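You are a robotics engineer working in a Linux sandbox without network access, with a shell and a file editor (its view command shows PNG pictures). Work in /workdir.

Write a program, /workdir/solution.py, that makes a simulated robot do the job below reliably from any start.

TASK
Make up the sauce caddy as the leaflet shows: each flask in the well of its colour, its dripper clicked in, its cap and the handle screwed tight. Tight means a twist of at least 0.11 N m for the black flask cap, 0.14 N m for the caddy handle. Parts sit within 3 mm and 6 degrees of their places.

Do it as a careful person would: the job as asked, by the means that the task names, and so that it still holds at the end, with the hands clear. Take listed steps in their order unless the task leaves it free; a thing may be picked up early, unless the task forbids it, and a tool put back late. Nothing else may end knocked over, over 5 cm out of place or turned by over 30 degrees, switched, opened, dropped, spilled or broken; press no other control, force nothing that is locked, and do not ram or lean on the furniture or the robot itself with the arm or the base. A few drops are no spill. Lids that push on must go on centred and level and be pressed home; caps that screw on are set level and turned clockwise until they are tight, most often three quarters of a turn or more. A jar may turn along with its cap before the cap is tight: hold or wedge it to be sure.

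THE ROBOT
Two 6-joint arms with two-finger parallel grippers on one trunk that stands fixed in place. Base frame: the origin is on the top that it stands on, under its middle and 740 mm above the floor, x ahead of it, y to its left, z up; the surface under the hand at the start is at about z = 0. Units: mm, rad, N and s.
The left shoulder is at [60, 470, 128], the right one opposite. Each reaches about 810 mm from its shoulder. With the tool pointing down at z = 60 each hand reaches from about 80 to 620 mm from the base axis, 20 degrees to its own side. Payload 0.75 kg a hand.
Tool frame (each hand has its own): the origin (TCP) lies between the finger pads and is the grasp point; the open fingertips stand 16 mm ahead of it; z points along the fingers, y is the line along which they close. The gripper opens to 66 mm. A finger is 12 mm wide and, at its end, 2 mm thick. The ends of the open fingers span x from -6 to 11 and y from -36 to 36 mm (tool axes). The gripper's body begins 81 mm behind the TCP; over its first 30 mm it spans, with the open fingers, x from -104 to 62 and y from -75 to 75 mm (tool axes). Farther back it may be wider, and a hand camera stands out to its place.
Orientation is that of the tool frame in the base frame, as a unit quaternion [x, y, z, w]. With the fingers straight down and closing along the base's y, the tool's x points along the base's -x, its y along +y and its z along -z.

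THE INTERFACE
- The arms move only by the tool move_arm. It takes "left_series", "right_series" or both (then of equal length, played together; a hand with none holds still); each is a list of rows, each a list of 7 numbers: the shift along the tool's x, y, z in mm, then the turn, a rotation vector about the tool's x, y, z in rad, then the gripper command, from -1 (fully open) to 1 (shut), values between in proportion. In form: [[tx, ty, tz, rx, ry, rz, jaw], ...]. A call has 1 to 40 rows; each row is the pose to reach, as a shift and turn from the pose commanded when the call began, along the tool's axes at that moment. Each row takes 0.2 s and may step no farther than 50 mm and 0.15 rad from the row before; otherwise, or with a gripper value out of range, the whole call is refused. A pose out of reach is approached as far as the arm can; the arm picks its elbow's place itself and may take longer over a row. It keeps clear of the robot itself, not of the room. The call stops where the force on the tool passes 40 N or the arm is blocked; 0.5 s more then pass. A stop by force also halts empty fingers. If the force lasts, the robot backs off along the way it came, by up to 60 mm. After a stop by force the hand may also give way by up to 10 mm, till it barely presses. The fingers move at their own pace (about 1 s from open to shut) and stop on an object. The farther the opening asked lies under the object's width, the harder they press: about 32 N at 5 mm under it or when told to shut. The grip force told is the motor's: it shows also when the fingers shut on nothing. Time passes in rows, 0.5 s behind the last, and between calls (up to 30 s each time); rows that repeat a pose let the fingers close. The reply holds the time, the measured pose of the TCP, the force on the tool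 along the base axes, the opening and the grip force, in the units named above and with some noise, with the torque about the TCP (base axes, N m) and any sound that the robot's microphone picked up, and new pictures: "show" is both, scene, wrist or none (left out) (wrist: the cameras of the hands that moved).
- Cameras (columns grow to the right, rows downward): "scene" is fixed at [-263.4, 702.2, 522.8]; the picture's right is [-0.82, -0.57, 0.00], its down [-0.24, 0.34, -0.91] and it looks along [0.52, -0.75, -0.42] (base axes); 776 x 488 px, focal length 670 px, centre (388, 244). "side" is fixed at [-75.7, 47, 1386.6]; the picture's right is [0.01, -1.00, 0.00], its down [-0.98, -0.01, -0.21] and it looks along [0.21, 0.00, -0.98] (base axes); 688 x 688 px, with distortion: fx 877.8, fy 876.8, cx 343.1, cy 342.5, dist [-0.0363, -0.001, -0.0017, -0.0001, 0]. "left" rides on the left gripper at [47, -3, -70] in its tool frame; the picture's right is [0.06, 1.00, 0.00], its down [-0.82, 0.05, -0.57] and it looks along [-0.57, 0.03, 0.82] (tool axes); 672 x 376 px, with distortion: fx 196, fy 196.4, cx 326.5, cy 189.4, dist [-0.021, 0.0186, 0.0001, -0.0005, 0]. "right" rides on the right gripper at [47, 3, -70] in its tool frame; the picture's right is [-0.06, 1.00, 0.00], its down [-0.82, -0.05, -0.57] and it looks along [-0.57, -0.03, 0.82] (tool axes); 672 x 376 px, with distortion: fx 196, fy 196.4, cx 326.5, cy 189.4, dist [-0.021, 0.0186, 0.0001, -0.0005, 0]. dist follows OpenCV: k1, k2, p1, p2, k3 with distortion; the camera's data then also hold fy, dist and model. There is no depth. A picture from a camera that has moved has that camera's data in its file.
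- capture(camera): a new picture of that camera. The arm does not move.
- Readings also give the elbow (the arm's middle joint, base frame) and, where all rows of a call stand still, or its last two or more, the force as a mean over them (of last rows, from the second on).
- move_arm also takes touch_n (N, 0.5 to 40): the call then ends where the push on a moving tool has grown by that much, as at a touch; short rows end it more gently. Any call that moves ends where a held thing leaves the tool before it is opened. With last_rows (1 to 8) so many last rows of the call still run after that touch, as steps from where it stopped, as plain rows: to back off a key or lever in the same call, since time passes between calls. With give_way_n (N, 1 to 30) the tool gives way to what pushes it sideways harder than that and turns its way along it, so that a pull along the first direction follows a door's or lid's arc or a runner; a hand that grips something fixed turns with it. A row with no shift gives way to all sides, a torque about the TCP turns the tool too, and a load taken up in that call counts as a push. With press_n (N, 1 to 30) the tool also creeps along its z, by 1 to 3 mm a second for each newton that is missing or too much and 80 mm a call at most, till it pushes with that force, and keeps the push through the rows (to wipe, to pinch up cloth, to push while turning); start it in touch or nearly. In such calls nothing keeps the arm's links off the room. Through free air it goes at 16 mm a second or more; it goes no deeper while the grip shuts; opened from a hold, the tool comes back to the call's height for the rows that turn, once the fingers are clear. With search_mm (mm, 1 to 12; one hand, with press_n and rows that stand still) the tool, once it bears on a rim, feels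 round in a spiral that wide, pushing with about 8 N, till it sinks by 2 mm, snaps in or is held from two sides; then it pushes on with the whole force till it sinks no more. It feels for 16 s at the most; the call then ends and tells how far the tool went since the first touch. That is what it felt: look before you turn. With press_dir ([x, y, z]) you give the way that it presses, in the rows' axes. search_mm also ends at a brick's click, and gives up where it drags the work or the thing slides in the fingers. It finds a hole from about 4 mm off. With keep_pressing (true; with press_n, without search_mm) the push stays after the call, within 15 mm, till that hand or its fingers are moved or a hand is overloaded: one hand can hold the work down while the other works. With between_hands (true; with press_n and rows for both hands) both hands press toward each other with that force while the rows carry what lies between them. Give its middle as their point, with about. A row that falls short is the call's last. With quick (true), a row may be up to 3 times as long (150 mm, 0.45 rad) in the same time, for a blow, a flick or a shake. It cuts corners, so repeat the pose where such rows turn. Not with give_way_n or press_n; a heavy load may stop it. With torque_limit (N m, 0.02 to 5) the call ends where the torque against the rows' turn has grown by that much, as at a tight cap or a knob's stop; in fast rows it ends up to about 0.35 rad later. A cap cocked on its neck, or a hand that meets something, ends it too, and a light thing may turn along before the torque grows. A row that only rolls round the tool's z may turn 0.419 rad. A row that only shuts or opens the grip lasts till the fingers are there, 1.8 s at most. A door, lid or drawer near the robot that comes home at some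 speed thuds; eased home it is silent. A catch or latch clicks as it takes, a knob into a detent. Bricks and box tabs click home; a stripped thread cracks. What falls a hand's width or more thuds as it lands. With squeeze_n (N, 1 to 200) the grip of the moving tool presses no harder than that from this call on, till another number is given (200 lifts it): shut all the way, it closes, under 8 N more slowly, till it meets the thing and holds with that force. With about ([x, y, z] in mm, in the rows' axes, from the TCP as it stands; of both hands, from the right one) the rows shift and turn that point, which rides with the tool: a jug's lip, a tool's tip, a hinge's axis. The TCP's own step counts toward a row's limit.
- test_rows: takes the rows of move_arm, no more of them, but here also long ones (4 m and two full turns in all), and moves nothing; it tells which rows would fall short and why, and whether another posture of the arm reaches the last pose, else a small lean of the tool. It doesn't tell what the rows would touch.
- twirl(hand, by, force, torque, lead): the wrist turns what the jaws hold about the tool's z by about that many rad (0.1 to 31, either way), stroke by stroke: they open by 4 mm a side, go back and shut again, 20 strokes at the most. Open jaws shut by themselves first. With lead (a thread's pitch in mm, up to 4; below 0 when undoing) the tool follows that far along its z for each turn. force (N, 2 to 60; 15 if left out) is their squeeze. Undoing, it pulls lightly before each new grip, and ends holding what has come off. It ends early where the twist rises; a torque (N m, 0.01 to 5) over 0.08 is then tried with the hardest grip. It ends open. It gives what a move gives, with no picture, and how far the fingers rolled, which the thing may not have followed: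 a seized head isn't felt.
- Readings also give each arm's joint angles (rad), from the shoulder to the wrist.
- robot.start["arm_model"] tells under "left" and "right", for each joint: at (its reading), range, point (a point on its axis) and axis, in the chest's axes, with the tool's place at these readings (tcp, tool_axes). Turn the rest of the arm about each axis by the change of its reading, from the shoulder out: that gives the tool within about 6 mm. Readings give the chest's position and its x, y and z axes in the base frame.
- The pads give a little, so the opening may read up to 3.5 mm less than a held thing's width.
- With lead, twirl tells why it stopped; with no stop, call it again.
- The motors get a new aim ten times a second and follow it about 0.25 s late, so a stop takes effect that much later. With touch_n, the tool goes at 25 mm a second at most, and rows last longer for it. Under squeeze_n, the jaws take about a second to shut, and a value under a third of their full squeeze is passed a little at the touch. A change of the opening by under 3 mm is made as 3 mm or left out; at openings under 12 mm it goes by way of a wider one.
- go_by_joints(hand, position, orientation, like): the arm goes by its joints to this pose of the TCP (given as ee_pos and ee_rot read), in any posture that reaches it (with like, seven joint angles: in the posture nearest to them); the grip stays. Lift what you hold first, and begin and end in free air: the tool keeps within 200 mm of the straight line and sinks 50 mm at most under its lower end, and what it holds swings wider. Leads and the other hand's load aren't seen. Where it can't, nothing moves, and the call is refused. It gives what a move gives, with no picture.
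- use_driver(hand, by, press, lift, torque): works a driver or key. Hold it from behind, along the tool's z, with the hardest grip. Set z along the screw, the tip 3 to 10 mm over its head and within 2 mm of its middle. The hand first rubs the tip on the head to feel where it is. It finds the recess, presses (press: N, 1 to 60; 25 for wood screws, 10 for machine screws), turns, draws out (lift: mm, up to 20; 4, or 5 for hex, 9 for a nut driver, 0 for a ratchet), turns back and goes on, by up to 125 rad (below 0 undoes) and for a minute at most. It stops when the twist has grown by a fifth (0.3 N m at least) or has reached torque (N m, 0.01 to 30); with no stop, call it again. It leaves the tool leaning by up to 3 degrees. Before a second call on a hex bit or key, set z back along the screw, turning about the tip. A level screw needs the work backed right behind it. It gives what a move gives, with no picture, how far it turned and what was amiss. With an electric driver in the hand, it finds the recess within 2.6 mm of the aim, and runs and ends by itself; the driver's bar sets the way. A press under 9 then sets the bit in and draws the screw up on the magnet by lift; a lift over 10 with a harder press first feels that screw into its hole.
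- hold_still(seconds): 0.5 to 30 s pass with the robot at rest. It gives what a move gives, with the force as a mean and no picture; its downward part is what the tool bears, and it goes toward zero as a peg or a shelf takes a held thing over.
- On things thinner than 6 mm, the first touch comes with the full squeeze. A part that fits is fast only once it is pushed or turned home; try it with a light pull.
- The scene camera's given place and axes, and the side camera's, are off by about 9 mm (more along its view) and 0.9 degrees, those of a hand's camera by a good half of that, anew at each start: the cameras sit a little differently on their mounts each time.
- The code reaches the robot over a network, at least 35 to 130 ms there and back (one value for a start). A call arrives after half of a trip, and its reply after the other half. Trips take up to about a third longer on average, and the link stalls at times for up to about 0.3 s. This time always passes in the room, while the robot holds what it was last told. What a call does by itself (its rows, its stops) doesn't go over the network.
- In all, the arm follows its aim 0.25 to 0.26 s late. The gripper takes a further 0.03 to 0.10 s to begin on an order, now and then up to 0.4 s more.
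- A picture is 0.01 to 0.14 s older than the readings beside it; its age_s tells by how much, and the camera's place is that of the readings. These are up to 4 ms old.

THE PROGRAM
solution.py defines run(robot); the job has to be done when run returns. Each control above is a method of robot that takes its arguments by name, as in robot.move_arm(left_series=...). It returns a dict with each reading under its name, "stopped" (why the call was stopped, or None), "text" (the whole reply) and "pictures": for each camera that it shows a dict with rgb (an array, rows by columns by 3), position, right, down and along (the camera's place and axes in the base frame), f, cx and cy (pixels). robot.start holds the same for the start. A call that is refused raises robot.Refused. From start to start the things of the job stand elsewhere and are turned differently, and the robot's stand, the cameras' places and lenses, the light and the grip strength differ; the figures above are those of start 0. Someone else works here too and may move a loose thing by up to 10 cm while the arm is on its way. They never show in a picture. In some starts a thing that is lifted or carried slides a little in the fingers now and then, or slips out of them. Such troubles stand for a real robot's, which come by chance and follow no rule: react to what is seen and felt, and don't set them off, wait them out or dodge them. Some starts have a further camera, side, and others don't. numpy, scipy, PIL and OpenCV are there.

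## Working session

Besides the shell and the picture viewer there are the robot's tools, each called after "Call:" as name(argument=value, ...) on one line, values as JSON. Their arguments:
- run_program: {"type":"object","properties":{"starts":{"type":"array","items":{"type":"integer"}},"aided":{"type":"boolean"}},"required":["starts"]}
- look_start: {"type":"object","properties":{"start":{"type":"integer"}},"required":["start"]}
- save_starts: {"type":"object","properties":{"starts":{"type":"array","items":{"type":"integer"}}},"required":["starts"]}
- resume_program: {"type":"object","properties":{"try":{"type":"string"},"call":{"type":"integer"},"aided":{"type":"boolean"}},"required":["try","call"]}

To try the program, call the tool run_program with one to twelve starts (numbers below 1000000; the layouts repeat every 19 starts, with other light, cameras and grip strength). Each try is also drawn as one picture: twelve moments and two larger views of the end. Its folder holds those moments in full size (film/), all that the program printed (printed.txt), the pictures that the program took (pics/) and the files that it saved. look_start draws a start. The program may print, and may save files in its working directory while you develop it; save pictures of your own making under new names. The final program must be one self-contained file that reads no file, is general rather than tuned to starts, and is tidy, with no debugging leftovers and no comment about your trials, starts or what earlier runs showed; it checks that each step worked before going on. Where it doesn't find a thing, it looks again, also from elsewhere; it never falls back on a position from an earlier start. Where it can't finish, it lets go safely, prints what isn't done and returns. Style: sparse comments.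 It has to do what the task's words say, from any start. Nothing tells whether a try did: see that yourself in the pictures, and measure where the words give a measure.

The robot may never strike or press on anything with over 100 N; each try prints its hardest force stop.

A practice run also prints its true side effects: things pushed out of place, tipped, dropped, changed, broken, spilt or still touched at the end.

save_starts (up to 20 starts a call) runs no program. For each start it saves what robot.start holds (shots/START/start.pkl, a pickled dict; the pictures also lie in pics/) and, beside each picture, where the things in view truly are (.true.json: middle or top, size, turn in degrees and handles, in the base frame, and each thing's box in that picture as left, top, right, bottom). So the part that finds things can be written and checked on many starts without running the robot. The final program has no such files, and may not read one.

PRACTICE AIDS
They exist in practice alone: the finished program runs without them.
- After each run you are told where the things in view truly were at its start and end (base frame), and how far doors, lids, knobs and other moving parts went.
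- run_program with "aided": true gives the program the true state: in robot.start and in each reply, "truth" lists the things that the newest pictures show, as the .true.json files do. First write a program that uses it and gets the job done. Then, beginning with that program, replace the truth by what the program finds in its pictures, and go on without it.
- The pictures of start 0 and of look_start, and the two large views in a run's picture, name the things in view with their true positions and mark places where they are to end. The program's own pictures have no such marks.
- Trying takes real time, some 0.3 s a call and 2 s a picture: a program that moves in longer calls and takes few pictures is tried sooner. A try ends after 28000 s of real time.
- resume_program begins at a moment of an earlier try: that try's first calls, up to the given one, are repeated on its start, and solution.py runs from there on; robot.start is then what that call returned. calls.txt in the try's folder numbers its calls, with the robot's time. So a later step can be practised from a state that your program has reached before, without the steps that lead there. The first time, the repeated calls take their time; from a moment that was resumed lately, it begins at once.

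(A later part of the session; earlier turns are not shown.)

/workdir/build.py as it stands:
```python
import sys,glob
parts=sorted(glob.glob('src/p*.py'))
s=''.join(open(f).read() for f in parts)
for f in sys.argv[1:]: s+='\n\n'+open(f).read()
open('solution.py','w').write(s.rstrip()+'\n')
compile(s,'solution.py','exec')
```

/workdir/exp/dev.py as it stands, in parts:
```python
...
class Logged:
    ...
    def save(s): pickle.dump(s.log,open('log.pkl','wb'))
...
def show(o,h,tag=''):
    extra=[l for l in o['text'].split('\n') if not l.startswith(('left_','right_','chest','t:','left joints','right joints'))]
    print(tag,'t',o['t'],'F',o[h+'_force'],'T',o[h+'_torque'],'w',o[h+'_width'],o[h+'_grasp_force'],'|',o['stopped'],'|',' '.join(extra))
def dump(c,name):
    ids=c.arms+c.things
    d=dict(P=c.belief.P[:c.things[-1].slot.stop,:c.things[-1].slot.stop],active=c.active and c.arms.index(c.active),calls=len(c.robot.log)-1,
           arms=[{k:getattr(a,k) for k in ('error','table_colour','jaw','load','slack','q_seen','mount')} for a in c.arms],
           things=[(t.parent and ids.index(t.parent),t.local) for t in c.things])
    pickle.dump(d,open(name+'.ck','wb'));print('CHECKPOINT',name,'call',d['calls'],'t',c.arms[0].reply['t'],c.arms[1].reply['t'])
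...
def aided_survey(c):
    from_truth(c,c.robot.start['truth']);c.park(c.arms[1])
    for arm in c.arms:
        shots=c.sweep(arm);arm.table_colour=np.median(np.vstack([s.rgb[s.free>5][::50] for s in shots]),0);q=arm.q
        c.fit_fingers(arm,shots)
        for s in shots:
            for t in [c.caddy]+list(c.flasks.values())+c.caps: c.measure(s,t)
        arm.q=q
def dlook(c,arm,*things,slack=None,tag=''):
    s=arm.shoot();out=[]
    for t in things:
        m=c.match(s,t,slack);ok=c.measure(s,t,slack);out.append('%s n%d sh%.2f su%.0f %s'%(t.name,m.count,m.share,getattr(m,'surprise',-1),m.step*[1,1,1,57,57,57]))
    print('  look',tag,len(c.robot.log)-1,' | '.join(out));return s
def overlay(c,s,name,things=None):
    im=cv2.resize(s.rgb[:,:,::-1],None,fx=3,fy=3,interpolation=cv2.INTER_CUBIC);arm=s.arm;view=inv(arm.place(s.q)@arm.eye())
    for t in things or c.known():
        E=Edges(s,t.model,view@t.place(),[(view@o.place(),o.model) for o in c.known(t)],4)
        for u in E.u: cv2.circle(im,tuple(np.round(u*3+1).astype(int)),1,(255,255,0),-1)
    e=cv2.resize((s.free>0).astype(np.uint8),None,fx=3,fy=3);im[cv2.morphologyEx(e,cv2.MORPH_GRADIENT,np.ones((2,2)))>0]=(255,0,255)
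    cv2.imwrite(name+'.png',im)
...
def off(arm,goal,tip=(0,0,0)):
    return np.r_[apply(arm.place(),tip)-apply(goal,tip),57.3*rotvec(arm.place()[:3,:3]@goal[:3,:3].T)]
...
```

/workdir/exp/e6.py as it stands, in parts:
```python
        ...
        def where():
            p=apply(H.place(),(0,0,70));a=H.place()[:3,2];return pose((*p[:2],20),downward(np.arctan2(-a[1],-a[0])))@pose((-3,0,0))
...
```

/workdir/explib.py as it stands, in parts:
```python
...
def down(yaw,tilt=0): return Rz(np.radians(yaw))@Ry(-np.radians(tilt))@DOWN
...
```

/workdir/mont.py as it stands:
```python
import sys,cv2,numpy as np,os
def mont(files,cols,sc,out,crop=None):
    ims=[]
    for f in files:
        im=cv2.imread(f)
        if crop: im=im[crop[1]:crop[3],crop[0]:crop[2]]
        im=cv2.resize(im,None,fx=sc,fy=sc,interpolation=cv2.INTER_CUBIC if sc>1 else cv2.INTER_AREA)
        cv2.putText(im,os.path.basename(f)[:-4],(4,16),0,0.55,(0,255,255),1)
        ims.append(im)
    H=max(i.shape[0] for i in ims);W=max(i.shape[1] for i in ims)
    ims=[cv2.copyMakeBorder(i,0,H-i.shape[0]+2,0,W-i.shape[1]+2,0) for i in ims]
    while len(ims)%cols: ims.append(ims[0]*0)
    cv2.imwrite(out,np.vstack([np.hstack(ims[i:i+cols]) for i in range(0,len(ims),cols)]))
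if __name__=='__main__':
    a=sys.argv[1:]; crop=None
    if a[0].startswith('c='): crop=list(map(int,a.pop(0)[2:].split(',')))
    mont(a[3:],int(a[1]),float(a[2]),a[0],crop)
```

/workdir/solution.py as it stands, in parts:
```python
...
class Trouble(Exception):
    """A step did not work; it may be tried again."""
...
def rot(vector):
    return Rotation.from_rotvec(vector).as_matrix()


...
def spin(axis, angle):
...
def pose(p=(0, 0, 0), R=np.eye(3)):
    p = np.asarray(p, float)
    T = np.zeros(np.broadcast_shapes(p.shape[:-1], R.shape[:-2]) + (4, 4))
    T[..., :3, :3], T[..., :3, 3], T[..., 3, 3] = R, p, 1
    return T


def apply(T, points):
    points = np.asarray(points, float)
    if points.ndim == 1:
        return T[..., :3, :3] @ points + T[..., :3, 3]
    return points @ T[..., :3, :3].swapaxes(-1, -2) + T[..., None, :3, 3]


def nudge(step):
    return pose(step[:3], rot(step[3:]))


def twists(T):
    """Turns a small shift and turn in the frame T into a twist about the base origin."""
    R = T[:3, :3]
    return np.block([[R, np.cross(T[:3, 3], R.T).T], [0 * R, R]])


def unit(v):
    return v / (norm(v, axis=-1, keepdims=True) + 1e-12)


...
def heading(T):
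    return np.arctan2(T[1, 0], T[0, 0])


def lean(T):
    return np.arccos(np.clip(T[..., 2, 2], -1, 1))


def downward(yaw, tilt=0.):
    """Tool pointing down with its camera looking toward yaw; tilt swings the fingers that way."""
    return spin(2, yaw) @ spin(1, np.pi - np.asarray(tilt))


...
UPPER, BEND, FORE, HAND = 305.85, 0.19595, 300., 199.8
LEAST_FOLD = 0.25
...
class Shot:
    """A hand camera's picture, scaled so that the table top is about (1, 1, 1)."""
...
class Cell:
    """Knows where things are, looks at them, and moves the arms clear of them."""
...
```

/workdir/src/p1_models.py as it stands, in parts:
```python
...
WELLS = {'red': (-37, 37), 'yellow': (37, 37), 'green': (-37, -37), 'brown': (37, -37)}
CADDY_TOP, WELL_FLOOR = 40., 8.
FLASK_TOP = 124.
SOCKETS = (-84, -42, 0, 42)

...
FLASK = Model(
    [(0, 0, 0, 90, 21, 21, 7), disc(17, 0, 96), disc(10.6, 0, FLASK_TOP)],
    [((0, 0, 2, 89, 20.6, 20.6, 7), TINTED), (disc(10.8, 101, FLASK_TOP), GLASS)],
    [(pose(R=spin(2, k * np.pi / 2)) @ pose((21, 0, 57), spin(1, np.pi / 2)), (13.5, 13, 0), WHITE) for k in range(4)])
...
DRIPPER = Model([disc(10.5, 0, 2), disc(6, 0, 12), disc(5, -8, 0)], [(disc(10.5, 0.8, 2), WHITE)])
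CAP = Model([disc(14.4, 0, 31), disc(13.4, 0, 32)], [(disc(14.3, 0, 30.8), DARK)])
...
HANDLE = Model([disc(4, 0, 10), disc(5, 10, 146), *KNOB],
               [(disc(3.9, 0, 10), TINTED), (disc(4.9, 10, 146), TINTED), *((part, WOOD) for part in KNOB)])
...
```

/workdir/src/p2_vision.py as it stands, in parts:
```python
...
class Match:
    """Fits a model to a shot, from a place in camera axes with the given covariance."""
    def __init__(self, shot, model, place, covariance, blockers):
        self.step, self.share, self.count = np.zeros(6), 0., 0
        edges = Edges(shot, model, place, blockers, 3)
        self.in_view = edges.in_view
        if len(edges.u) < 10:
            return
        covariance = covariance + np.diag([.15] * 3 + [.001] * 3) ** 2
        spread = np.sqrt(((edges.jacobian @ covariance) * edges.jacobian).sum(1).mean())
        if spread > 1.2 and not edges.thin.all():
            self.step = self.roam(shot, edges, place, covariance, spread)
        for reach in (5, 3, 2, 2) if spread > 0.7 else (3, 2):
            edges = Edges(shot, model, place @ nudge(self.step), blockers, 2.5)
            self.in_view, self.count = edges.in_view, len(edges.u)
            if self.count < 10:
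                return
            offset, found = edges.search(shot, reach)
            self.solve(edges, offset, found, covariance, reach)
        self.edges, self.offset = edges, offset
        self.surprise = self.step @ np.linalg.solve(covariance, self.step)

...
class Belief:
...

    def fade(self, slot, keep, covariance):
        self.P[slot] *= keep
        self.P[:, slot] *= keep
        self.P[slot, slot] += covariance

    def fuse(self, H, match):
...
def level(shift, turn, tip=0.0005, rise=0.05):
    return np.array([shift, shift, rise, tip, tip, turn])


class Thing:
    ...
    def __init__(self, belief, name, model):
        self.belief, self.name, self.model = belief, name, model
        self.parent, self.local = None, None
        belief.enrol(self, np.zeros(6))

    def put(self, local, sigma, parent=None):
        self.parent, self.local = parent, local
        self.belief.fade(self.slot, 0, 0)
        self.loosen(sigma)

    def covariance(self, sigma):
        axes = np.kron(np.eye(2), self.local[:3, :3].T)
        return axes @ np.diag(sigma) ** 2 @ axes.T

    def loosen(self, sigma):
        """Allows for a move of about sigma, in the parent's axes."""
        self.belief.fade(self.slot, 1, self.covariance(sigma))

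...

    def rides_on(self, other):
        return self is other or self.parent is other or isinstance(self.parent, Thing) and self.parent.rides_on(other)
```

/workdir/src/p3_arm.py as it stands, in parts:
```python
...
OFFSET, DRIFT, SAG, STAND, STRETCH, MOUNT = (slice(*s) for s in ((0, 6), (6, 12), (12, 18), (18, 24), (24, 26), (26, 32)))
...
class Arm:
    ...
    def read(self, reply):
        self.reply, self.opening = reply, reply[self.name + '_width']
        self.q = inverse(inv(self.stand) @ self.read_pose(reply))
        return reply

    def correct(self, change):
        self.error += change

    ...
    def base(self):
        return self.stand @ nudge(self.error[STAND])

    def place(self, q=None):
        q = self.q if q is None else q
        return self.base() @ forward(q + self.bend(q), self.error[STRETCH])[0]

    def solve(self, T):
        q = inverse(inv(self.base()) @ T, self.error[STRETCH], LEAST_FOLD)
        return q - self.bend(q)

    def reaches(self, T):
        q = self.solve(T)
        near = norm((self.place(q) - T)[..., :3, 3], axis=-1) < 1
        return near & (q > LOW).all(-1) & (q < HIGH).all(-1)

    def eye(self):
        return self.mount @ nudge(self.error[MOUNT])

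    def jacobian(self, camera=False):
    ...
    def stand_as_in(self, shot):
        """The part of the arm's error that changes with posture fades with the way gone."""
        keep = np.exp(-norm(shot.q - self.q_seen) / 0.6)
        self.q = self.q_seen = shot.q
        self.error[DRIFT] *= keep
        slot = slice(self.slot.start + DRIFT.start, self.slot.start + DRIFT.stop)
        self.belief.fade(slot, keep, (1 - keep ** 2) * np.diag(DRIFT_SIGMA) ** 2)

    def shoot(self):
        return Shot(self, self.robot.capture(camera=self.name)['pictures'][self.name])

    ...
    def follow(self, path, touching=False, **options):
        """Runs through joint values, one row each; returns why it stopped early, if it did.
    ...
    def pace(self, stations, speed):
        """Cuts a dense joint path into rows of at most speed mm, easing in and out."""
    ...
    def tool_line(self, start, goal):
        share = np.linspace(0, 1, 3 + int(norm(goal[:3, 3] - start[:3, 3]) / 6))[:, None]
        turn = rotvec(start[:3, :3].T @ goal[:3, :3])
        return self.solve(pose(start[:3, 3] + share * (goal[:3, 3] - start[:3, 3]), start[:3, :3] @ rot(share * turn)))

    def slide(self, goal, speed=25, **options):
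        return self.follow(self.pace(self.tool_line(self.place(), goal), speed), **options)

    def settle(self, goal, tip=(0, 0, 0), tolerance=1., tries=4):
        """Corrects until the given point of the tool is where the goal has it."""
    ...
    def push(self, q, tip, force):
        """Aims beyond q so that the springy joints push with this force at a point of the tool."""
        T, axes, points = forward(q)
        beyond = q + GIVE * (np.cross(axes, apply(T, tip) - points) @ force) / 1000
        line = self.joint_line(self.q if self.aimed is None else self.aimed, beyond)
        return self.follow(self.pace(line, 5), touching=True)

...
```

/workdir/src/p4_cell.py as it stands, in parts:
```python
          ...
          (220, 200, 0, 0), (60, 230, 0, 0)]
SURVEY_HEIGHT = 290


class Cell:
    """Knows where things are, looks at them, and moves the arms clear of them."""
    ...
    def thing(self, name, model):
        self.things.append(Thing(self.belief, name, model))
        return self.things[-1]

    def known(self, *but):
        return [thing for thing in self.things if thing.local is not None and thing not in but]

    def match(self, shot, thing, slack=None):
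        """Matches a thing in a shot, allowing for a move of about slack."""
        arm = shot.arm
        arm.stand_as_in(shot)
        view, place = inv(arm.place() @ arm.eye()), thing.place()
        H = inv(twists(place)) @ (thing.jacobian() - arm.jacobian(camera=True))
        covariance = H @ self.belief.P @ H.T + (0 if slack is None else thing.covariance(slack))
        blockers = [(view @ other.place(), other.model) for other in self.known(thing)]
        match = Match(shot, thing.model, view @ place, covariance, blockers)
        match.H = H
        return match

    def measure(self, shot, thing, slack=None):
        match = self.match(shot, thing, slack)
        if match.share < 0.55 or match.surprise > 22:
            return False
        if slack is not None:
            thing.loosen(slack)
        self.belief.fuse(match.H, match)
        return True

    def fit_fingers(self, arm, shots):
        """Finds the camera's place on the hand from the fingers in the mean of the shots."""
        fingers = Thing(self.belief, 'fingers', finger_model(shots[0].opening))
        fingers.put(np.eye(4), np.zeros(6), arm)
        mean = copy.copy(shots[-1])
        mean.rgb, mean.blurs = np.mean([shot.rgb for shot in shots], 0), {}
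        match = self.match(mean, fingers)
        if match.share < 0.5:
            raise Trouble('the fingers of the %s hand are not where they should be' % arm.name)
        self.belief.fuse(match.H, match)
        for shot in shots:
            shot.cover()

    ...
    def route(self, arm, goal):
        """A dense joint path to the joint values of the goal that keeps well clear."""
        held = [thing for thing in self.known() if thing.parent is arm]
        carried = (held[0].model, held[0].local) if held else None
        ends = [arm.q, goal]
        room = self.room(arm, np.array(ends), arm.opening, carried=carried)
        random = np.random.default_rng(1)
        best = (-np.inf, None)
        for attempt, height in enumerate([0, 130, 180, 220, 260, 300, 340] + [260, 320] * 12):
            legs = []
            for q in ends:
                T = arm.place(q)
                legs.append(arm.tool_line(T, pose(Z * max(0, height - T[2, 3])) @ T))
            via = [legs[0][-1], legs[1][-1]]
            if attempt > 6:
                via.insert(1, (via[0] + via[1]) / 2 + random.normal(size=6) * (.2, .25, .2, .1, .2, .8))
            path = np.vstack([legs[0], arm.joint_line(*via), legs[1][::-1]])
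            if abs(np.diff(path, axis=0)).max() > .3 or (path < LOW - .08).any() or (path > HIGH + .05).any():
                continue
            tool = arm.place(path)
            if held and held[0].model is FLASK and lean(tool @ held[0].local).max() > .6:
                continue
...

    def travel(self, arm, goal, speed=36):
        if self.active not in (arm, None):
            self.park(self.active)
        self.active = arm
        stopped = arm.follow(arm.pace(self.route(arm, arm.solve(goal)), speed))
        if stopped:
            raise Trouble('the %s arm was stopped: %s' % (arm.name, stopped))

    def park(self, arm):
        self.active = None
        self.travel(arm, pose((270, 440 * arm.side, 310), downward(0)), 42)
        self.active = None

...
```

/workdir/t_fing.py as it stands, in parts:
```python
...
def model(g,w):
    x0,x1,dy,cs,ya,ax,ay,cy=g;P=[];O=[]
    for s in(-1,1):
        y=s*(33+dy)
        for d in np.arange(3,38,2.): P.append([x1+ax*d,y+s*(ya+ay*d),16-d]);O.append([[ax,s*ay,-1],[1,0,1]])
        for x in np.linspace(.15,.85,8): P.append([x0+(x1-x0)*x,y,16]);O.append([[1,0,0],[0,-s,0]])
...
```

```bash
cd /workdir && python - <<'E'
s=open('src/p2_vision.py').read()
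old=s[s.index("    def covariance(self, sigma):"):s.index("    def loosen(")]
new='''    def held(self):
        return isinstance(self.parent, Arm)

    def covariance(self, sigma):
        """A held thing turns about the grasp point, any other about its own origin."""
        axes = inv(twists(self.local if self.held() else pose(R=self.local[:3, :3])))
        return axes @ np.diag(sigma) ** 2 @ axes.T

'''
s=s.replace(old,new)
s=s.replace('''    def correct(self, change):
        if self.local''','''    def hand_to(self, parent, sigma):
        self.put(inv(parent.place()) @ self.place() if parent else self.place(), sigma, parent)

    def correct(self, change):
        if self.local''')
s=s.replace("self.step, self.share, self.count = np.zeros(6), 0., 0","self.step, self.share, self.count, self.surprise = np.zeros(6), 0., 0, 0.")
open('src/p2_vision.py','w').write(s)

s=open('src/p3_arm.py').read()
s=s.replace('''    def slide(self, goal''','''    def upward(self, start, tip, height):
        """Joint values that lift a point of the tool straight up, leaning the tool where the arm is too short."""
        foot, shoulder = apply(start, tip), self.base()[:3, 3]
        tilts = rot(np.linspace(0, .8, 161)[:, None] * unit(np.cross(foot - shoulder, Z)))
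        lifted = pose(foot + np.linspace(0, height, 3 + int(height / 6))[:, None, None] * Z, tilts) @ pose(-foot) @ start
        span = norm(apply(lifted, (0, 0, -HAND)) - shoulder, axis=-1)
        longest = max(span[0, 0], (UPPER + FORE + self.error[STRETCH].sum()) * np.cos(LEAST_FOLD / 2))
        return self.solve(lifted[np.arange(len(span)), np.maximum(span, longest).argmin(1)])

    def slide(self, goal''')
open('src/p3_arm.py','w').write(s)

s=open('src/p4_cell.py').read()
old=s[s.index("    def measure(self"):s.index("    def fit_fingers(")]
new='''    def measure(self, shot, thing, slacks=(), least=0.55):
        """Updates a thing from a shot; it may have moved by one of the slacks, if that fits clearly better."""
        def worth(match):
            return match.share - (match.surprise > 22)

        best, allowed = self.match(shot, thing), None
        for slack in slacks:
            if worth(best) < 0.75:
                wider = self.match(shot, thing, slack)
                if worth(wider) > worth(best) + 0.08:
                    best, allowed = wider, slack
        self.note(thing, best, allowed)
        if worth(best) < least:
            return False
        if allowed is not None:
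            thing.loosen(allowed)
        self.belief.fuse(best.H, best)
        return True

    def note(self, thing, best, allowed):
        pass

    def look(self, arm, *things):
        """Takes a picture and measures the things in it; returns those that it does not show."""
        shot = arm.shoot()
        if self.caddy not in things:
            self.measure(shot, self.caddy)
        return [thing for thing in things
                if not self.measure(shot, thing, IN_HAND if thing.held() else FITTED if thing.parent else LOOSE)]

'''
s=s.replace(old,new)
s=s.replace('''SURVEY_HEIGHT = 290
''','''SURVEY_HEIGHT = 290
LOOSE, FITTED = [level(1.5, .03), level(6, .12)], [level(1.2, .03, .01, .5)]
IN_HAND = [np.array([1.5, .3, 1.5, .01, .05, .02]), np.array([5, .5, 5, .03, .2, .06])]
''')
s=s.replace('''                T = arm.place(q)
                legs.append(arm.tool_line(T, pose(Z * max(0, height - T[2, 3])) @ T))
''','''                T = arm.place(q)
                legs.append(arm.upward(T, tip, max(0, height - apply(T, tip)[2])))
''')
s=s.replace('''        ends = [arm.q, goal]
''','''        tip = held[0].local[:3, 3] if held else 16 * Z
        ends = [arm.q, goal]
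''')
s=s.replace("enumerate([0, 130, 180, 220, 260, 300, 340] + [260, 320] * 12)","enumerate([0, 70, 120, 170, 200, 240, 290] + [180, 260] * 12)")
s=s.replace('''    def travel(self, arm, goal, speed=36):
        if self.active not in (arm, None):
            self.park(self.active)
        self.active = arm
''','''    def travel(self, arm, goal, speed=36, alone=True):
        if alone and self.active not in (arm, None):
            self.park(self.active)
        self.active = arm
''')
open('src/p4_cell.py','w').write(s)
s=open('src/p1_models.py').read()
s=s.replace("FLASK_TOP = 124.\n","FLASK_TOP, CAP_SEAT, HANDLE_SEAT = 124., 109., 30.\n")
open('src/p1_models.py','w').write(s)
E
cat > src/p6_hands.py <<'E'
# ---------------------------------------------------------------- handling

def above(T, height):
    return pose(Z * height) @ T


def tip_grip(height, tilt, back=0.):
    """The tool in a standing part's frame, with the fingertips at this height on its axis."""
    return pose((0, 0, height), downward(0, np.radians(tilt))) @ pose((back - 4, 0, -16))


def rod_grip(along, tilt, turn):
    """The tool across the rod of a handle whose x axis points down."""
    return pose((5, 0, along), spin(1, np.radians(tilt) + np.pi / 2) @ spin(2, turn)) @ pose((-4, 0, -16))


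def turns(count):
    return pose(R=spin(2, np.arange(count) * 2 * np.pi / count))


class Way:
    """How a kind of part is handled. Pairs are for taking and for leaving it; heights are over its seat."""

    def __init__(self, grips, count, width, spread, lifts, foot, mouth, probe, mass=0.):
        self.grips, self.turns, self.width, self.spread, self.lifts = grips, turns(count), width, spread, lifts
        self.foot, self.mouth, self.probe, self.mass = np.array([0, 0, foot]), mouth, probe, mass


TILTS = (0, 10, 20, 30, 40)
WAYS = {
    FLASK: Way([(tip_grip(66, tilt, 2), (tilt - 10) / 4) for tilt in TILTS[1:]],
               4, 41.5, (66, 53), (72, 50), foot=0, mouth=32, probe=7, mass=.15),
    DRIPPER: Way([(tip_grip(3 + tilt / 12, tilt), tilt / 3) for tilt in TILTS],
                 24, 10.5, (32, 28), (36, 22), foot=-8, mouth=8, probe=6.5),
    CAP: Way([(tip_grip(10, tilt, 3), tilt / 3) for tilt in TILTS],
             24, 27.5, (56, 44), (45, 35), foot=0, mouth=17, probe=7),
    HANDLE: Way([(rod_grip(along, tilt, turn), abs(tilt) / 4 + abs(along - 75) / 30) for along in (75, 35, 110)
                 for tilt in (0, -20, 20, -35, 35) for turn in (0, np.pi)],
                24, 8.5, (36, 46), (50, 12), foot=0, mouth=10, probe=5),
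}
KNOB_GRIP, CAP_GRIP = pose((0, 0, 158.5), downward(0)), tip_grip(6, 0, 4)


class Hands(Cell):
    """Takes things up and brings them where they belong."""

    def station(self, arm, tools, lift, opening, ignore, carried=None):
        """The cost of working at each of these tool poses, infinite where the arm cannot."""
        cost = np.full(len(tools), np.inf)
        able = arm.reaches(above(tools, -4)) & arm.reaches(above(tools, lift))
        if able.any():
            q = arm.solve(np.concatenate([above(tools[able], height) for height in (0, lift / 2, lift)]))
            room = self.room(arm, q, opening, ignore, carried).reshape(3, -1).min(0)
            q = q[-able.sum():]
            posture = 0.4 * abs(q[:, 5]) + abs(q[:, 3]) + 8 * np.maximum(0, .7 - q[:, 2]) + 8 * np.maximum(0, .6 - q[:, 4])
            cost[able] = np.where(room > 0, posture + 0.5 * np.maximum(0, 10 - room), np.inf)
        return cost

    def ends(self, arm, thing, place, grip, end):
        """The best turn, and its cost, for taking (end 0) or leaving (end 1) a thing at a place."""
        way = WAYS[thing.model]
        cost = self.station(arm, place @ way.turns @ grip, way.lifts[end], way.spread[end], [thing])
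        return way.turns[cost.argmin()], cost.min()

    def plan(self, thing, goal):
        """The cheapest (cost, arm, grip) that takes the thing from its place to the goal."""
        best = (np.inf, None, None)
        for grip, cost in WAYS[thing.model].grips:
            for arm in self.arms:
                if cost < best[0]:
                    turn, taking = self.ends(arm, thing, thing.place(), grip, 0)
                    total = cost + taking + (self.ends(arm, thing, goal, grip, 1)[1] if taking < np.inf else 0)
                    if total < best[0]:
                        best = (total, arm, turn @ grip)
        return best

    def need(self, arm, *things):
        """Looks at things that must be in their places; those that are not are searched for."""
        missing = self.look(arm, *things)
        if missing and self.look(arm, *missing):
            self.find_again(missing[0])
            raise Trouble('the %s was not where it had been' % missing[0].name)

    def check_hold(self, arm, thing):
        if arm.opening < 4:
            arm.load = 0.
            thing.hand_to(None, np.zeros(6))
            self.find_again(thing)
            raise Trouble('the %s slipped out of the hand' % thing.name)

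    def take(self, arm, thing, grip):
        way, planned = WAYS[thing.model], thing.place()
        chain = [thing.parent, thing] if thing.parent else [thing]
        arm.grip(way.spread[0])
        self.travel(arm, above(planned @ grip, way.lifts[0]))
        chain[0].loosen(level(.5, .005))
        self.need(arm, *chain)
        if norm(apply(thing.place(), thing.model.middle) - apply(planned, thing.model.middle)) > 6:
            raise Trouble('the %s has been moved' % thing.name)
        arm.slide(above(thing.place() @ grip, 12), 18)
        self.look(arm, *chain)
        arm.slide(thing.place() @ grip, 6)
        arm.settle(thing.place() @ grip, (4, 0, 16), 1.3)
        arm.grip(0)
        if abs(arm.opening - way.width) > 4:
            arm.grip(way.spread[0])
            arm.slide(above(arm.place(), way.lifts[0]))
            raise Trouble('the fingers did not close on the %s' % thing.name)
        self.attach(arm, thing)
        self.look(arm, thing)
        arm.load = way.mass
        arm.slide(above(arm.place(), way.lifts[0]), 12)
        self.check_hold(arm, thing)
        self.look(arm, thing)

    @staticmethod
    def attach(arm, thing):
        """The closing fingers centre the thing between them."""
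        thing.hand_to(arm, [.7, .4, .7, .005, .008, .012])
        origin, axis = thing.local[:3, 3], thing.local[:3, 2]
        thing.local[1, 3] -= (origin - axis * (origin @ axis))[1]

    def mate(self, arm, thing, base, seat):
        """Brings the held thing over its seat on the base and lowers it until it has gone in."""
        way = WAYS[thing.model]
        turn, cost = self.ends(arm, thing, base.place() @ seat, inv(thing.local), 1)
        if cost == np.inf:
            raise Trouble('the %s cannot be brought to its place in this grip' % thing.name)

        def goal(height, aside=(0, 0)):
            return pose((*aside, height)) @ base.place() @ seat @ turn @ inv(thing.local)

        def height():
            return (thing.place() - base.place() @ seat)[2, 3]

        chain = [base.parent, base] if base.parent else [base]
        self.travel(arm, goal(way.lifts[1]))
        for attempt in range(14):
            self.check_hold(arm, thing)
            chain[0].loosen(level(.4, .004))
            self.need(arm, *chain)
            self.look(arm, thing)
            if attempt == 0:
                arm.slide(goal(way.mouth + 7), 10)
                self.look(arm, *chain, thing)
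            aside = spin(2, 2.4 * attempt)[:2, 0] * .3 * max(0, attempt - 2) ** .7
            arm.settle(goal(way.mouth + 3.5, aside), apply(thing.local, way.foot), .7, 5)
            before = (thing.place() - base.place() @ seat)[:3, 3]
            arm.slide(goal(way.mouth - way.probe, aside), 4, touching=True)
            self.say('mate', thing.name, attempt, before - way.mouth * Z, (thing.place() - base.place() @ seat)[:3, 3] - way.mouth * Z, arm.reply[arm.name + '_force'])
            if height() < way.mouth - way.probe + 3:
                return goal
            arm.slide(above(arm.place(), way.mouth + 6 - height()), 6)
        raise Trouble('the %s does not go into its place' % thing.name)

    def say(self, *words):
        pass

    def release(self, arm, thing, base, seat):
        way = WAYS[thing.model]
        local = inv(base.place() @ seat) @ thing.place()
        arm.grip(way.spread[1])
        arm.load = 0.
        thing.put(seat @ pose(R=spin(2, heading(local))), level(.5, .02, .002, .5), base)
        arm.follow(arm.pace(arm.upward(arm.place(), 16 * Z, way.lifts[0]), 18))

    def press(self, arm, tip, forces, sound=None):
        """Pushes straight down with growing force; whether the sound was heard."""
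        q, start, side = arm.q, apply(arm.place(), tip), np.zeros(3)
        heard = False
        for force in forces:
            stopped = arm.push(q, tip, side - force * Z)
            side -= .3 * (apply(arm.place(), tip) - start) * (1, 1, 0)
            heard = sound is not None and sound in arm.reply['text']
            self.say('press', force, apply(arm.place(), tip) - start, arm.reply[arm.name + '_force'], heard, stopped)
            if heard or stopped:
                break
        arm.push(q, tip, np.zeros(3))
        return heard
E
git init -q 2>/dev/null; rm -f src/p6_job.py
cat > exp/e7.py <<'E'
def tr(r,name):
    return [(t['centre'],t.get('tilt'),t['yaw']) for t in r.last_truth if name in t['name']]
def force(c,s,t,slack=None):
    m=c.match(s,t,slack);t.local=t.local@nudge(m.step);print('  forced',m.share,m.count,m.step*[1,1,1,57,57,57])
class Dev(Hands):
    def say(s,*w): print(*w)
    def note(s,t,m,a):
        if m.count>=10 and s.loud: print('     %d %s n%d sh%.2f su%.0f %s %s'%(len(s.robot.log)-1,t.name,m.count,m.share,m.surprise,m.step*[1,1,1,57,57,57],'' if a is None else 'SLACK %.1f'%a[0]))
    def find_again(s,t): print('FIND AGAIN',t.name)
    loud=False
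def run(robot):
    r=Logged(robot);c=Dev(r)
    try:
        aided_survey(c);c.loud=True
        for col,f in c.flasks.items():
            seat=pose((*WELLS[col],8));cost,arm,grip=c.plan(f,c.caddy.place()@seat);c.take(arm,f,grip)
            goal=c.mate(arm,f,c.caddy,seat);arm.slide(goal(-2),8,touching=True);print('down',(f.place()-c.caddy.place())[2,3]);c.release(arm,f,c.caddy,seat);c.caddy.loosen(level(.5,.005));print(c.look(arm,c.caddy,f),f.local[:3,3])
        dump(c,'flasks')
        for (col,f),d in zip(c.flasks.items(),c.drippers):
            seat=pose((0,0,FLASK_TOP));cost,arm,grip=c.plan(d,f.place()@seat);print(col,arm.name,180-np.degrees(lean(grip)));c.take(arm,d,grip)
            goal=c.mate(arm,d,f,seat);print('SNAP',c.press(arm,d.local[:3,3],(6,12,18,24,30),'snap'));c.release(arm,d,f,seat);f.loosen(level(.5,.02));print(c.look(arm,c.caddy,f,d),tr(r,'white'))
        dump(c,'drippers')
        for k,((col,f),d) in enumerate(zip(c.flasks.items(),c.caps)):
            seat=pose((0,0,CAP_SEAT));cost,arm,grip=c.plan(d,f.place()@seat);h=arm.name;print(col,arm.name,180-np.degrees(lean(grip)));c.take(arm,d,grip)
            goal=c.mate(arm,d,f,seat);arm.slide(goal(2),4,touching=True);z=(d.place()-f.place())[2,3];print('rest',z);show(arm.reply,h);c.release(arm,d,f,pose((0,0,z)));d.loosen(level(.5,.001,.03,2));print(c.look(arm,c.caddy,f,d),d.local[:3,3],tr(r,'cap'))
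            opts=[(c.ends(a,d,d.place(),CAP_GRIP,1),a) for a in c.arms];(turn,cost),arm=min(opts,key=lambda o:o[0][1]);h=arm.name;print(h,cost)
            G=lambda:f.place()@pose((0,0,z))@pose(R=spin(2,heading(d.local)))@turn@CAP_GRIP
            arm.grip(48);c.travel(arm,above(G(),35));c.look(arm,c.caddy,f,d);arm.slide(G(),10);c.look(arm,c.caddy,f,d);arm.settle(G(),(0,0,0),.8);print(off(arm,G()));dump(c,'cap%d'%k)
            for j in range(2):
                z0=arm.place()[2,3];o=arm.read(r.twirl(hand=h,by=14,force=[15,15,10,20][k],torque=[.16,.2,.25,.3][k],lead=[3,2,3,4][k]));print(o['text'].split('left_ee_pos')[0]);show(o,h,'twirl');print(arm.place()[2,3]-z0,off(arm,G()),arm.q[5])
                s=arm.shoot();print(tr(r,'cap'),tr(r,'sauce caddy'))
            arm.aimed=None;arm.grip(48);arm.follow(arm.pace(arm.upward(arm.place(),16*Z,45),18));d.loosen(level(.5,.001,.03,3));c.caddy.loosen(level(2,.03));print(c.look(arm,c.caddy,f,d),d.local[:3,3])
        s=arm.shoot();overlay(c,s,'a1');dump(c,'caps')
    except Exception: traceback.print_exc(file=sys.stdout)
    finally: r.save()
E
python build.py exp/dev.py exp/e7.py && python -c "exec(open('solution.py').read())"
```

```text
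(no output)
```

Call:
run_program(starts=[0], aided=true)

```text
start 0: the program ran to its end; ended at 347 s after 287 calls; force stops 0; side effects: flask cap is still touched; picture: runs/017_start0/film.png
truly, at the start (base frame, mm): sauce caddy middle [281.0, 52.0, 20.0], turned -85.0 degrees; red sauce flask middle [242.0, 180.0, 62.0], turned 144.0 degrees; yellow sauce flask middle [357.0, 323.0, 62.0], turned -52.0 degrees; green sauce flask middle [122.0, 262.0, 62.0], turned -52.0 degrees; brown sauce flask middle [172.0, 355.0, 62.0], turned -129.0 degrees; white dripper middle [295.0, -119.0, 34.0], turned -92.0 degrees; black flask cap middle [139.0, -217.0, 16.0], turned 78.0 degrees; white dripper middle [294.0, -161.0, 34.0], turned -92.0 degrees; black flask cap middle [470.0, -184.0, 16.0], turned 75.0 degrees; white dripper middle [293.0, -203.0, 34.0], turned -92.0 degrees; black flask cap middle [382.0, -308.0, 16.0], turned 177.0 degrees; white dripper middle [292.0, -245.0, 34.0], turned -92.0 degrees; black flask cap middle [218.0, -293.0, 16.0], turned -160.0 degrees; caddy handle middle [140.0, -72.0, 10.0], turned 1.0 degrees; dripper holder middle [293.0, -203.0, 15.0], turned -92.0 degrees; leaflet middle [598.0, 141.0, 133.0], turned -86.0 degrees
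truly, at the end (base frame, mm): sauce caddy middle [281.0, 52.0, 20.0], turned -85.0 degrees; red sauce flask middle [314.0, 92.0, 70.0], turned 95.0 degrees; yellow sauce flask middle [321.0, 18.0, 70.0], turned -85.0 degrees; green sauce flask middle [240.0, 85.0, 70.0], turned -85.0 degrees; brown sauce flask middle [247.0, 13.0, 70.0], turned 5.0 degrees; white dripper middle [314.0, 92.0, 136.0], turned -86.0 degrees; black flask cap middle [316.0, 93.0, 153.0], turned 64.0 degrees; white dripper middle [321.0, 18.0, 136.0], turned -84.0 degrees; black flask cap middle [470.0, -184.0, 16.0], turned 75.0 degrees; white dripper middle [240.0, 85.0, 136.0], turned -101.0 degrees; black flask cap middle [382.0, -308.0, 16.0], turned 177.0 degrees; white dripper middle [247.0, 13.0, 136.0], turned -100.0 degrees; black flask cap middle [218.0, -293.0, 16.0], turned -160.0 degrees; caddy handle middle [140.0, -72.0, 10.0], turned 1.0 degrees; leaflet middle [598.0, 141.0, 133.0], turned -86.0 degrees; dripper holder middle [293.0, -199.0, 15.0], turned -93.0 degrees
7 -2.52] [0.1, -2.4, 5.2] False None
press 12 [-0.84 -2.36 -2.81] [0.0, -1.1, 11.4] False None
press 18 [-0.4  -2.35 -3.84] [0.9, -1.6, 14.6] True None
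SNAP True
     263 caddy n256 sh0.74 su0 [ 0.14  0.17 -0.09  0.02 -0.03 -0.02] 
     263 brown flask n193 sh0.63 su1 [ 0.37 -0.09  0.16  0.    0.02  0.39] 
     263 dripper n31 sh0.94 su0 [ 0.16  0.03  0.11 -0.    0.02 -0.01] 
[] [([314.0, 92.0, 136.0], 0, -86.0), ([321.0, 18.0, 136.0], 0, -84.0), ([240.0, 85.0, 136.0], 0, -101.0), ([247.0, 13.0, 136.0], 0, -100.0)]
CHECKPOINT drippers call 263 t 290.9 322.3
red right 20.0
     266 caddy n95 sh0.92 su1 [ 0.27  0.15 -0.06 -0.02 -0.08  0.01] 
     266 cap n75 sh0.96 su2 [-1.38  0.07  0.26  0.01  0.04  0.02] 
     268 caddy n102 sh0.86 su0 [ 0.08 -0.04 -0.24  0.02 -0.06  0.02] 
     268 cap n88 sh0.91 su3 [-0.52  0.15  0.63  0.02  0.07 -0.01] 
     271 caddy n49 sh0.92 su1 [-0.02 -0.22 -0.33  0.02 -0.09  0.08] 
     271 cap n52 sh0.81 su2 [-0.56  0.16  0.63 -0.06 -0.34  0.08] 
     273 caddy n64 sh0.89 su0 [-0.14 -0.02  0.16  0.04 -0.02  0.06] 
     273 cap n52 sh0.92 su1 [-0.14 -0.08  0.18  0.02 -0.42 -0.02] 
     275 caddy n89 sh0.71 su11 [-2.19  1.03 -3.13 -0.19 -0.36 -0.69] SLACK 6.0
     275 red flask n128 sh0.67 su8 [-0.53  0.27 -0.6  -0.05 -0.13  0.12] 
     276 caddy n121 sh0.48 su1 [-0.15 -0.01 -0.1   0.   -0.    0.07] 
     276 cap n51 sh0.96 su1 [-0.04 -0.05  0.1   0.   -0.32 -0.  ] 
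     278 caddy n130 sh0.50 su0 [ 0.03 -0.06 -0.36 -0.02 -0.03  0.03] 
     278 red flask n143 sh0.57 su2 [-0.17  0.68  0.34  0.02 -0.04 -0.29] 
     278 cap n51 sh0.96 su1 [-0.05 -0.02  0.06 -0.01 -0.24  0.02] 
mate cap 0 [-0.14  0.31  4.53] [0.46 0.74 3.11] [4.2, 8.9, 8.3]
     286 caddy n131 sh0.52 su7 [ 0.86 -0.02  0.83  0.07  0.1   0.53] 
     286 red flask n136 sh0.63 su1 [-0.27  0.05  0.4  -0.01 -0.07 -0.16] 
     287 caddy n132 sh0.54 su6 [0.62 0.01 0.67 0.06 0.09 0.52] 
FIND AGAIN caddy
Traceback (most recent call last):
  File "solution.py", line 1127, in run
    goal=c.mate(arm,d,f,seat);arm.slide(goal(2),4,touching=True);z=(d.place()-f.place())[2,3];print('rest',z);show(arm.reply,h);c.release(arm,d,f,pose((0,0,z)));d.loosen(level(.5,.001,.03,2));print(c.look(arm,c.caddy,f,d),d.local[:3,3],tr(r,'cap'))
  File "solution.py", line 988, in mate
    self.need(arm, *chain)
    ~~~~~~~~~^^^^^^^^^^^^^
  File "solution.py", line 929, in need
    raise Trouble('the %s was not where it had been' % missing[0].name)
<run_path>.Trouble: the caddy was not where it had been
```

```bash
cd /workdir && grep -v "^     " runs/017_start0/printed.txt | cut -c1-170; grep "SLACK\|sh0.[0-4]" runs/017_start0/printed.txt | cut -c1-120 | head -40
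```

```text
mate red flask 0 [-2.33  0.81  3.29] [ 0.12 -0.39 -0.81] [-1.1, 2.9, 3.4]
mate red flask 1 [-0.47  0.27  2.99] [ 1.51 -1.09 -1.74] [-0.4, 0.0, 9.0]
mate red flask 2 [-0.38 -0.45  3.77] [ 0.96  0.35 -7.23] [-1.2, 0.3, 1.1]
down 10.118240664452017
[] [-36.84  37.62   8.55]
mate yellow flask 0 [ 0.69 -0.94  2.79] [-1.06 -1.33 -8.26] [2.6, -2.5, -0.5]
down 10.176304137675237
[] [36.51 37.02  8.39]
mate green flask 0 [-0.02 -0.22  4.7 ] [ 1.    0.35 -5.92] [0.1, -0.5, 0.9]
down 16.621996092033
[] [-37.62 -36.42   8.43]
mate brown flask 0 [-0.8   0.19  3.12] [-0.14  0.56 -6.9 ] [0.2, 1.1, -1.6]
down 9.363724030452723
[] [ 36.57 -37.43   8.26]
CHECKPOINT flasks call 148 t 189.1 58.4
red left 20.0
mate dripper 0 [-0.97  0.55  2.  ] [-0.17 -0.77 -5.51] [-0.1, -1.6, 2.9]
press 6 [-0.45  1.06 -1.28] [-0.5, 1.2, 6.5] False None
press 12 [-0.99  1.65 -1.48] [0.0, 1.9, 11.4] False None
press 18 [-1.    1.51 -2.67] [2.4, -1.8, 16.3] True None
SNAP True
[] [([314.0, 92.0, 136.0], 0, -86.0), ([294.0, -160.0, 34.0], 0, -92.0), ([293.0, -202.0, 34.0], 0, -92.0), ([292.0, -244.0, 34.0], 0, -92.0)]
yellow left 30.0
mate dripper 0 [0.13 0.42 2.61] [-0.34 -0.8  -6.15] [-0.7, -0.8, 3.1]
press 6 [-0.16  1.06 -1.61] [-0.6, 0.7, 6.4] False None
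press 12 [-0.13  1.61 -1.81] [-0.4, -0.5, 13.1] False None
press 18 [-0.17  2.02 -2.51] [1.6, -3.7, 16.9] True None
SNAP True
[] [([314.0, 92.0, 136.0], 0, -86.0), ([321.0, 18.0, 136.0], 0, -84.0), ([293.0, -200.0, 34.0], 0, -92.0), ([292.0, -242.0, 34.0], 0, -92.0)]
green left 40.0
mate dripper 0 [-0.29 -0.85  2.61] [-0.42 -1.06 -6.12] [-0.7, -0.2, 3.0]
press 6 [-0.1   0.69 -1.21] [-0.2, 2.2, 7.2] False None
press 12 [-0.34  0.73 -1.41] [2.4, -1.4, 13.7] False None
press 18 [-1.01  1.42 -2.34] [0.8, -1.5, 16.5] True None
SNAP True
[] [([314.0, 92.0, 136.0], 0, -86.0), ([321.0, 18.0, 136.0], 0, -84.0), ([240.0, 85.0, 136.0], 0, -101.0), ([293.0, -241.0, 34.0], 0, -92.0)]
brown right 30.0
mate dripper 0 [-0.1  -0.68  3.47] [-0.37  1.44 -4.64] [0.7, 0.3, 2.9]
press 6 [ 0.06 -2.37 -2.52] [0.1, -2.4, 5.2] False None
press 12 [-0.84 -2.36 -2.81] [0.0, -1.1, 11.4] False None
press 18 [-0.4  -2.35 -3.84] [0.9, -1.6, 14.6] True None
SNAP True
[] [([314.0, 92.0, 136.0], 0, -86.0), ([321.0, 18.0, 136.0], 0, -84.0), ([240.0, 85.0, 136.0], 0, -101.0), ([247.0, 13.0, 136.0], 0, -100.0)]
CHECKPOINT drippers call 263 t 290.9 322.3
red right 20.0
mate cap 0 [-0.14  0.31  4.53] [0.46 0.74 3.11] [4.2, 8.9, 8.3]
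FIND AGAIN caddy
Traceback (most recent call last):
  File "solution.py", line 1127, in run
    goal=c.mate(arm,d,f,seat);arm.slide(goal(2),4,touching=True);z=(d.place()-f.place())[2,3];print('rest',z);show(arm.reply,h);c.release(arm,d,f,pose((0,0,z)));d.loosen(
  File "solution.py", line 988, in mate
    self.need(arm, *chain)
    ~~~~~~~~~^^^^^^^^^^^^^
  File "solution.py", line 929, in need
    raise Trouble('the %s was not where it had been' % missing[0].name)
<run_path>.Trouble: the caddy was not where it had been
     64 red flask n324 sh0.62 su2 [ 1.25 -0.12  1.6  -0.22 -0.45  0.07] SLACK 1.5
     83 yellow flask n284 sh0.79 su13 [ -3.1   -2.36 -17.49  -1.59  -0.02   1.39] SLACK 5.0
     86 yellow flask n278 sh0.77 su3 [ 0.41  0.82 -1.73  0.58 -0.68 -0.79] SLACK 1.5
     113 green flask n328 sh0.66 su1 [ 0.26  1.45  1.19  1.25 -0.64  0.65] SLACK 5.0
     275 caddy n89 sh0.71 su11 [-2.19  1.03 -3.13 -0.19 -0.36 -0.69] SLACK 6.0
     276 caddy n121 sh0.48 su1 [-0.15 -0.01 -0.1   0.   -0.    0.07] 
```

```bash
cd /workdir && cat > replay.py <<'E'
import sys,pickle,os
run_dir=os.path.abspath('runs/'+sys.argv[1]);want=[int(a) for a in sys.argv[2:]]
exec(open('solution.py').read())
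L=pickle.load(open(run_dir+'/log.pkl','rb'))
class Fake:
    Refused=KeyError
    def __init__(s): s.start=L[0][2];s.i=0
    def __getattr__(s,name):
        def call(**k):
            s.i+=1;assert L[s.i][0]==name,(s.i,name,L[s.i][0]);return L[s.i][2]
        return call
os.makedirs('/tmp/rp',exist_ok=True);os.chdir('/tmp/rp');Logged.save=lambda s:None
old=Cell.look;ims=[]
def look(c,arm,*things):
    i=len(c.robot.log)
    if i in want: overlay(c,Shot(arm,L[i][2]['pictures'][arm.name]),'o%d'%i)
    out=old(c,arm,*things)
    if i>=max(want): sys.stdout=sys.__stdout__;print('done');os._exit(0)
    return out
Cell.look=look
sys.stdout=open('/tmp/rp/out.txt','w')
run(Fake())
E
time python replay.py 017_start0 275 278 && python mont.py c=400,0,1600,900 v/a.png 2 0.62 /tmp/rp/o275.png /tmp/rp/o278.png
```

```text
real	0m9.090s
user	0m15.786s
sys	0m0.194s
```

View /workdir/v/a.png

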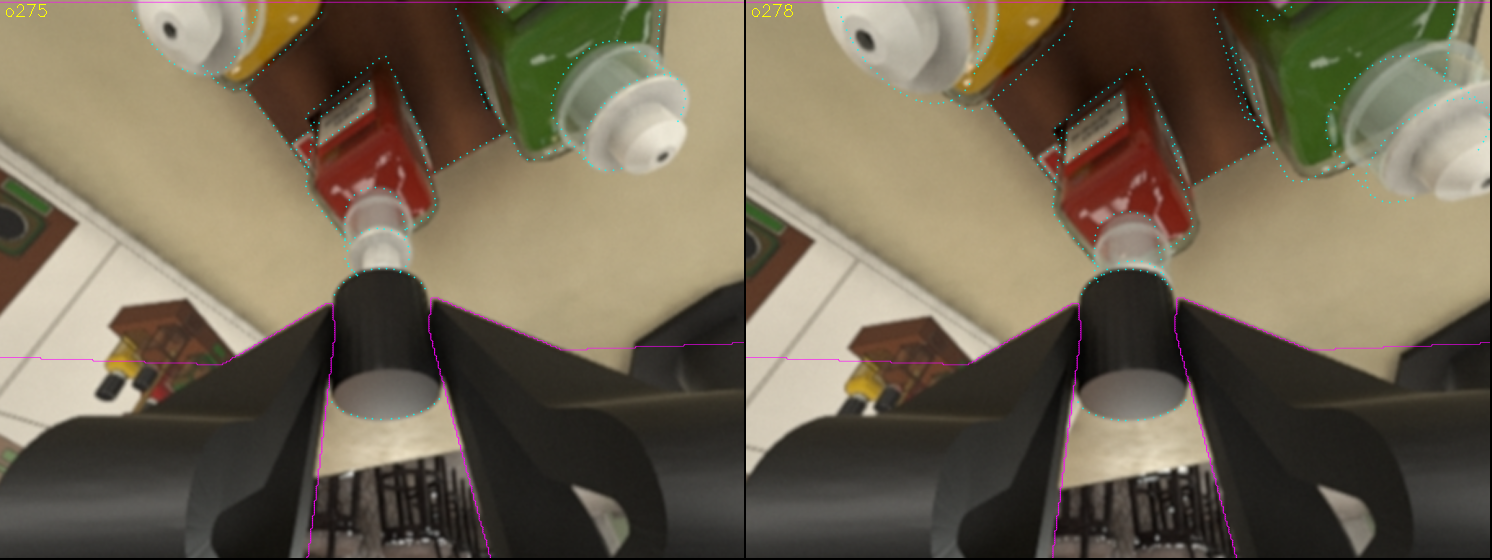

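```bash
cd /workdir && python - <<'E'
s=open('src/p2_vision.py').read()
s=s.replace('''    def fade(self, slot''','''    def save(self):
        return self.P.copy(), [dict(vars(member)) for member in self.members]

    def load(self, saved):
        self.P = saved[0].copy()
        for member, values in zip(self.members, saved[1]):
            vars(member).update(values)

    def fade(self, slot''')
s=s.replace('''    def rides_on(self, other):''','''    def root(self):
        return self.parent.root() if isinstance(self.parent, Thing) else self

    def rides_on(self, other):''')
s=s.replace("self.parent, self.local = None, None\n","self.parent, self.local, self.share = None, None, 0.\n")
open('src/p2_vision.py','w').write(s)
s=open('src/p3_arm.py').read()
s=s.replace("self.error += change","self.error = self.error + change")
open('src/p3_arm.py','w').write(s)

s=open('src/p4_cell.py').read()
old=s[s.index("    def match(self"):s.index("    def fit_fingers(")]
new='''    def match(self, shot, thing):
        arm = shot.arm
        arm.stand_as_in(shot)
        view, place = inv(arm.place() @ arm.eye()), thing.place()
        H = inv(twists(place)) @ (thing.jacobian() - arm.jacobian(camera=True))
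        blockers = [(view @ other.place(), other.model) for other in self.known(thing)]
        return Match(shot, thing.model, view @ place, H @ self.belief.P @ H.T, blockers), H

    def measure(self, shot, things):
        """Updates things from a shot; returns the share of their edges that it shows in place."""
        found = expected = 0
        for thing in things:
            match, H = self.match(shot, thing)
            thing.share = match.share * (match.surprise < 24)
            thing.match = match
            if thing.share >= SEEN:
                self.belief.fuse(H, match)
            found, expected = found + thing.share * match.count, expected + match.count
        return found / max(expected, 1)

    def track(self, shot, thing, slacks=()):
        """Measures a thing with all that it is part of; a move by a slack is believed if that fits clearly better."""
        root = thing.root()
        group = sorted((other for other in self.known() if other.rides_on(root)),
                       key=lambda other: (other is not root, other.rides_on(thing)))
        shot.arm.stand_as_in(shot)
        before = self.belief.save()
        best, after = self.measure(shot, group), self.belief.save()
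        allowed = None
        for slack in slacks:
            if best < 0.7:
                self.belief.load(before)
                root.loosen(slack)
                share = self.measure(shot, group)
                if share > max(best + 0.13, SEEN):
                    best, after = share, self.belief.save()
                    allowed = slack
        self.belief.load(after)
        self.note(group, best, allowed)
        return best

    def note(self, thing, best, allowed):
        pass

    def look(self, arm, *things):
        """Takes a picture and measures the things in it; returns those that it does not show."""
        shot = arm.shoot()
        if not any(thing.rides_on(self.caddy) for thing in things):
            self.track(shot, self.caddy)
        return [thing for thing in things
                if self.track(shot, thing, IN_HAND if thing.held() else LOOSE) < SEEN or thing.share < .8 * SEEN]

'''
s=s.replace(old,new)
s=s.replace('''LOOSE, FITTED = [level(1.5, .03), level(6, .12)], [level(1.2, .03, .01, .5)]
IN_HAND = [np.array([1.5, .3, 1.5, .01, .05, .02]), np.array([5, .5, 5, .03, .2, .06])]
''','''SEEN = 0.5
LOOSE = [level(1.5, .03), level(6, .12)]
IN_HAND = [np.array([1.5, .3, 2, .01, .05, .02]), np.array([5, .5, 10, .03, .2, .06])]
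''')
s=s.replace('''        match = self.match(mean, fingers)
''','''        match, H = self.match(mean, fingers)
''').replace("        self.belief.fuse(match.H, match)\n","        self.belief.fuse(H, match)\n")
open('src/p4_cell.py','w').write(s)

s=open('src/p6_hands.py').read()
s=s.replace('''        chain = [thing.parent, thing] if thing.parent else [thing]
''','').replace('''        chain[0].loosen(level(.5, .005))
        self.need(arm, *chain)
''','''        thing.root().loosen(level(.5, .005))
        self.need(arm, thing)
''').replace('''        self.look(arm, *chain)
        arm.slide(thing.place() @ grip, 6)''','''        self.look(arm, thing)
        arm.slide(thing.place() @ grip, 6)''')
old=s[s.index("    def need("):s.index("    def check_hold")]
new='''    def need(self, arm, thing, *others):
        """Looks at a thing that must be in its place, and searches for it if it is not."""
        if thing in self.look(arm, thing, *others) and self.look(arm, thing):
            self.find_again(thing)
            raise Trouble('the %s was not where it had been' % thing.name)

'''
s=s.replace(old,new)
s=s.replace('''        chain = [base.parent, base] if base.parent else [base]
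''','').replace('''            chain[0].loosen(level(.4, .004))
            self.need(arm, *chain)
            self.look(arm, thing)
''','''            self.caddy.loosen(level(.3, .003))
            base.loosen(level(.3, .003))
            self.need(arm, base, thing)
''').replace("self.look(arm, *chain, thing)","self.look(arm, base, thing)")
open('src/p6_hands.py','w').write(s)

s=open('exp/dev.py').read()
s=s.replace("for t in [c.caddy]+list(c.flasks.values())+c.caps: c.measure(s,t)","c.measure(s,[c.caddy]+list(c.flasks.values())+c.caps)")
s=s[:s.index("def dlook(")]+s[s.index("def overlay("):]
s+='''
def tr(r,name):
    return [(t['centre'],t.get('tilt'),t['yaw']) for t in r.last_truth if name in t['name']]
class Talk:
    loud=False
    def say(s,*w): print(*w)
    def note(s,group,best,a):
        g=[t for t in group if t.match.count>=10]
        if g and s.loud: print('     %d %.2f%s'%(len(s.robot.log)-1,best,'' if a is None else ' SLACK %.1f'%a[0]),' | '.join('%s n%d %.2f su%.0f %s'%(t.name[:6],t.match.count,t.match.share,t.match.surprise,np.round(t.match.step[:3],1)) for t in g))
'''
open('exp/dev.py','w').write(s)
s=open('exp/e7.py').read()
s='''class Dev(Talk,Hands):
    def find_again(s,t): print('FIND AGAIN',t.name)
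'''+s[s.index("def run("):]
s=s.replace("c.look(arm,c.caddy,f,d)","c.look(arm,d)").replace("c.look(arm,c.caddy,f)","c.look(arm,f)")
open('exp/e7.py','w').write(s)
E
python build.py exp/dev.py exp/e7.py && python -c "exec(open('solution.py').read())"
```

```text
(no output)
```

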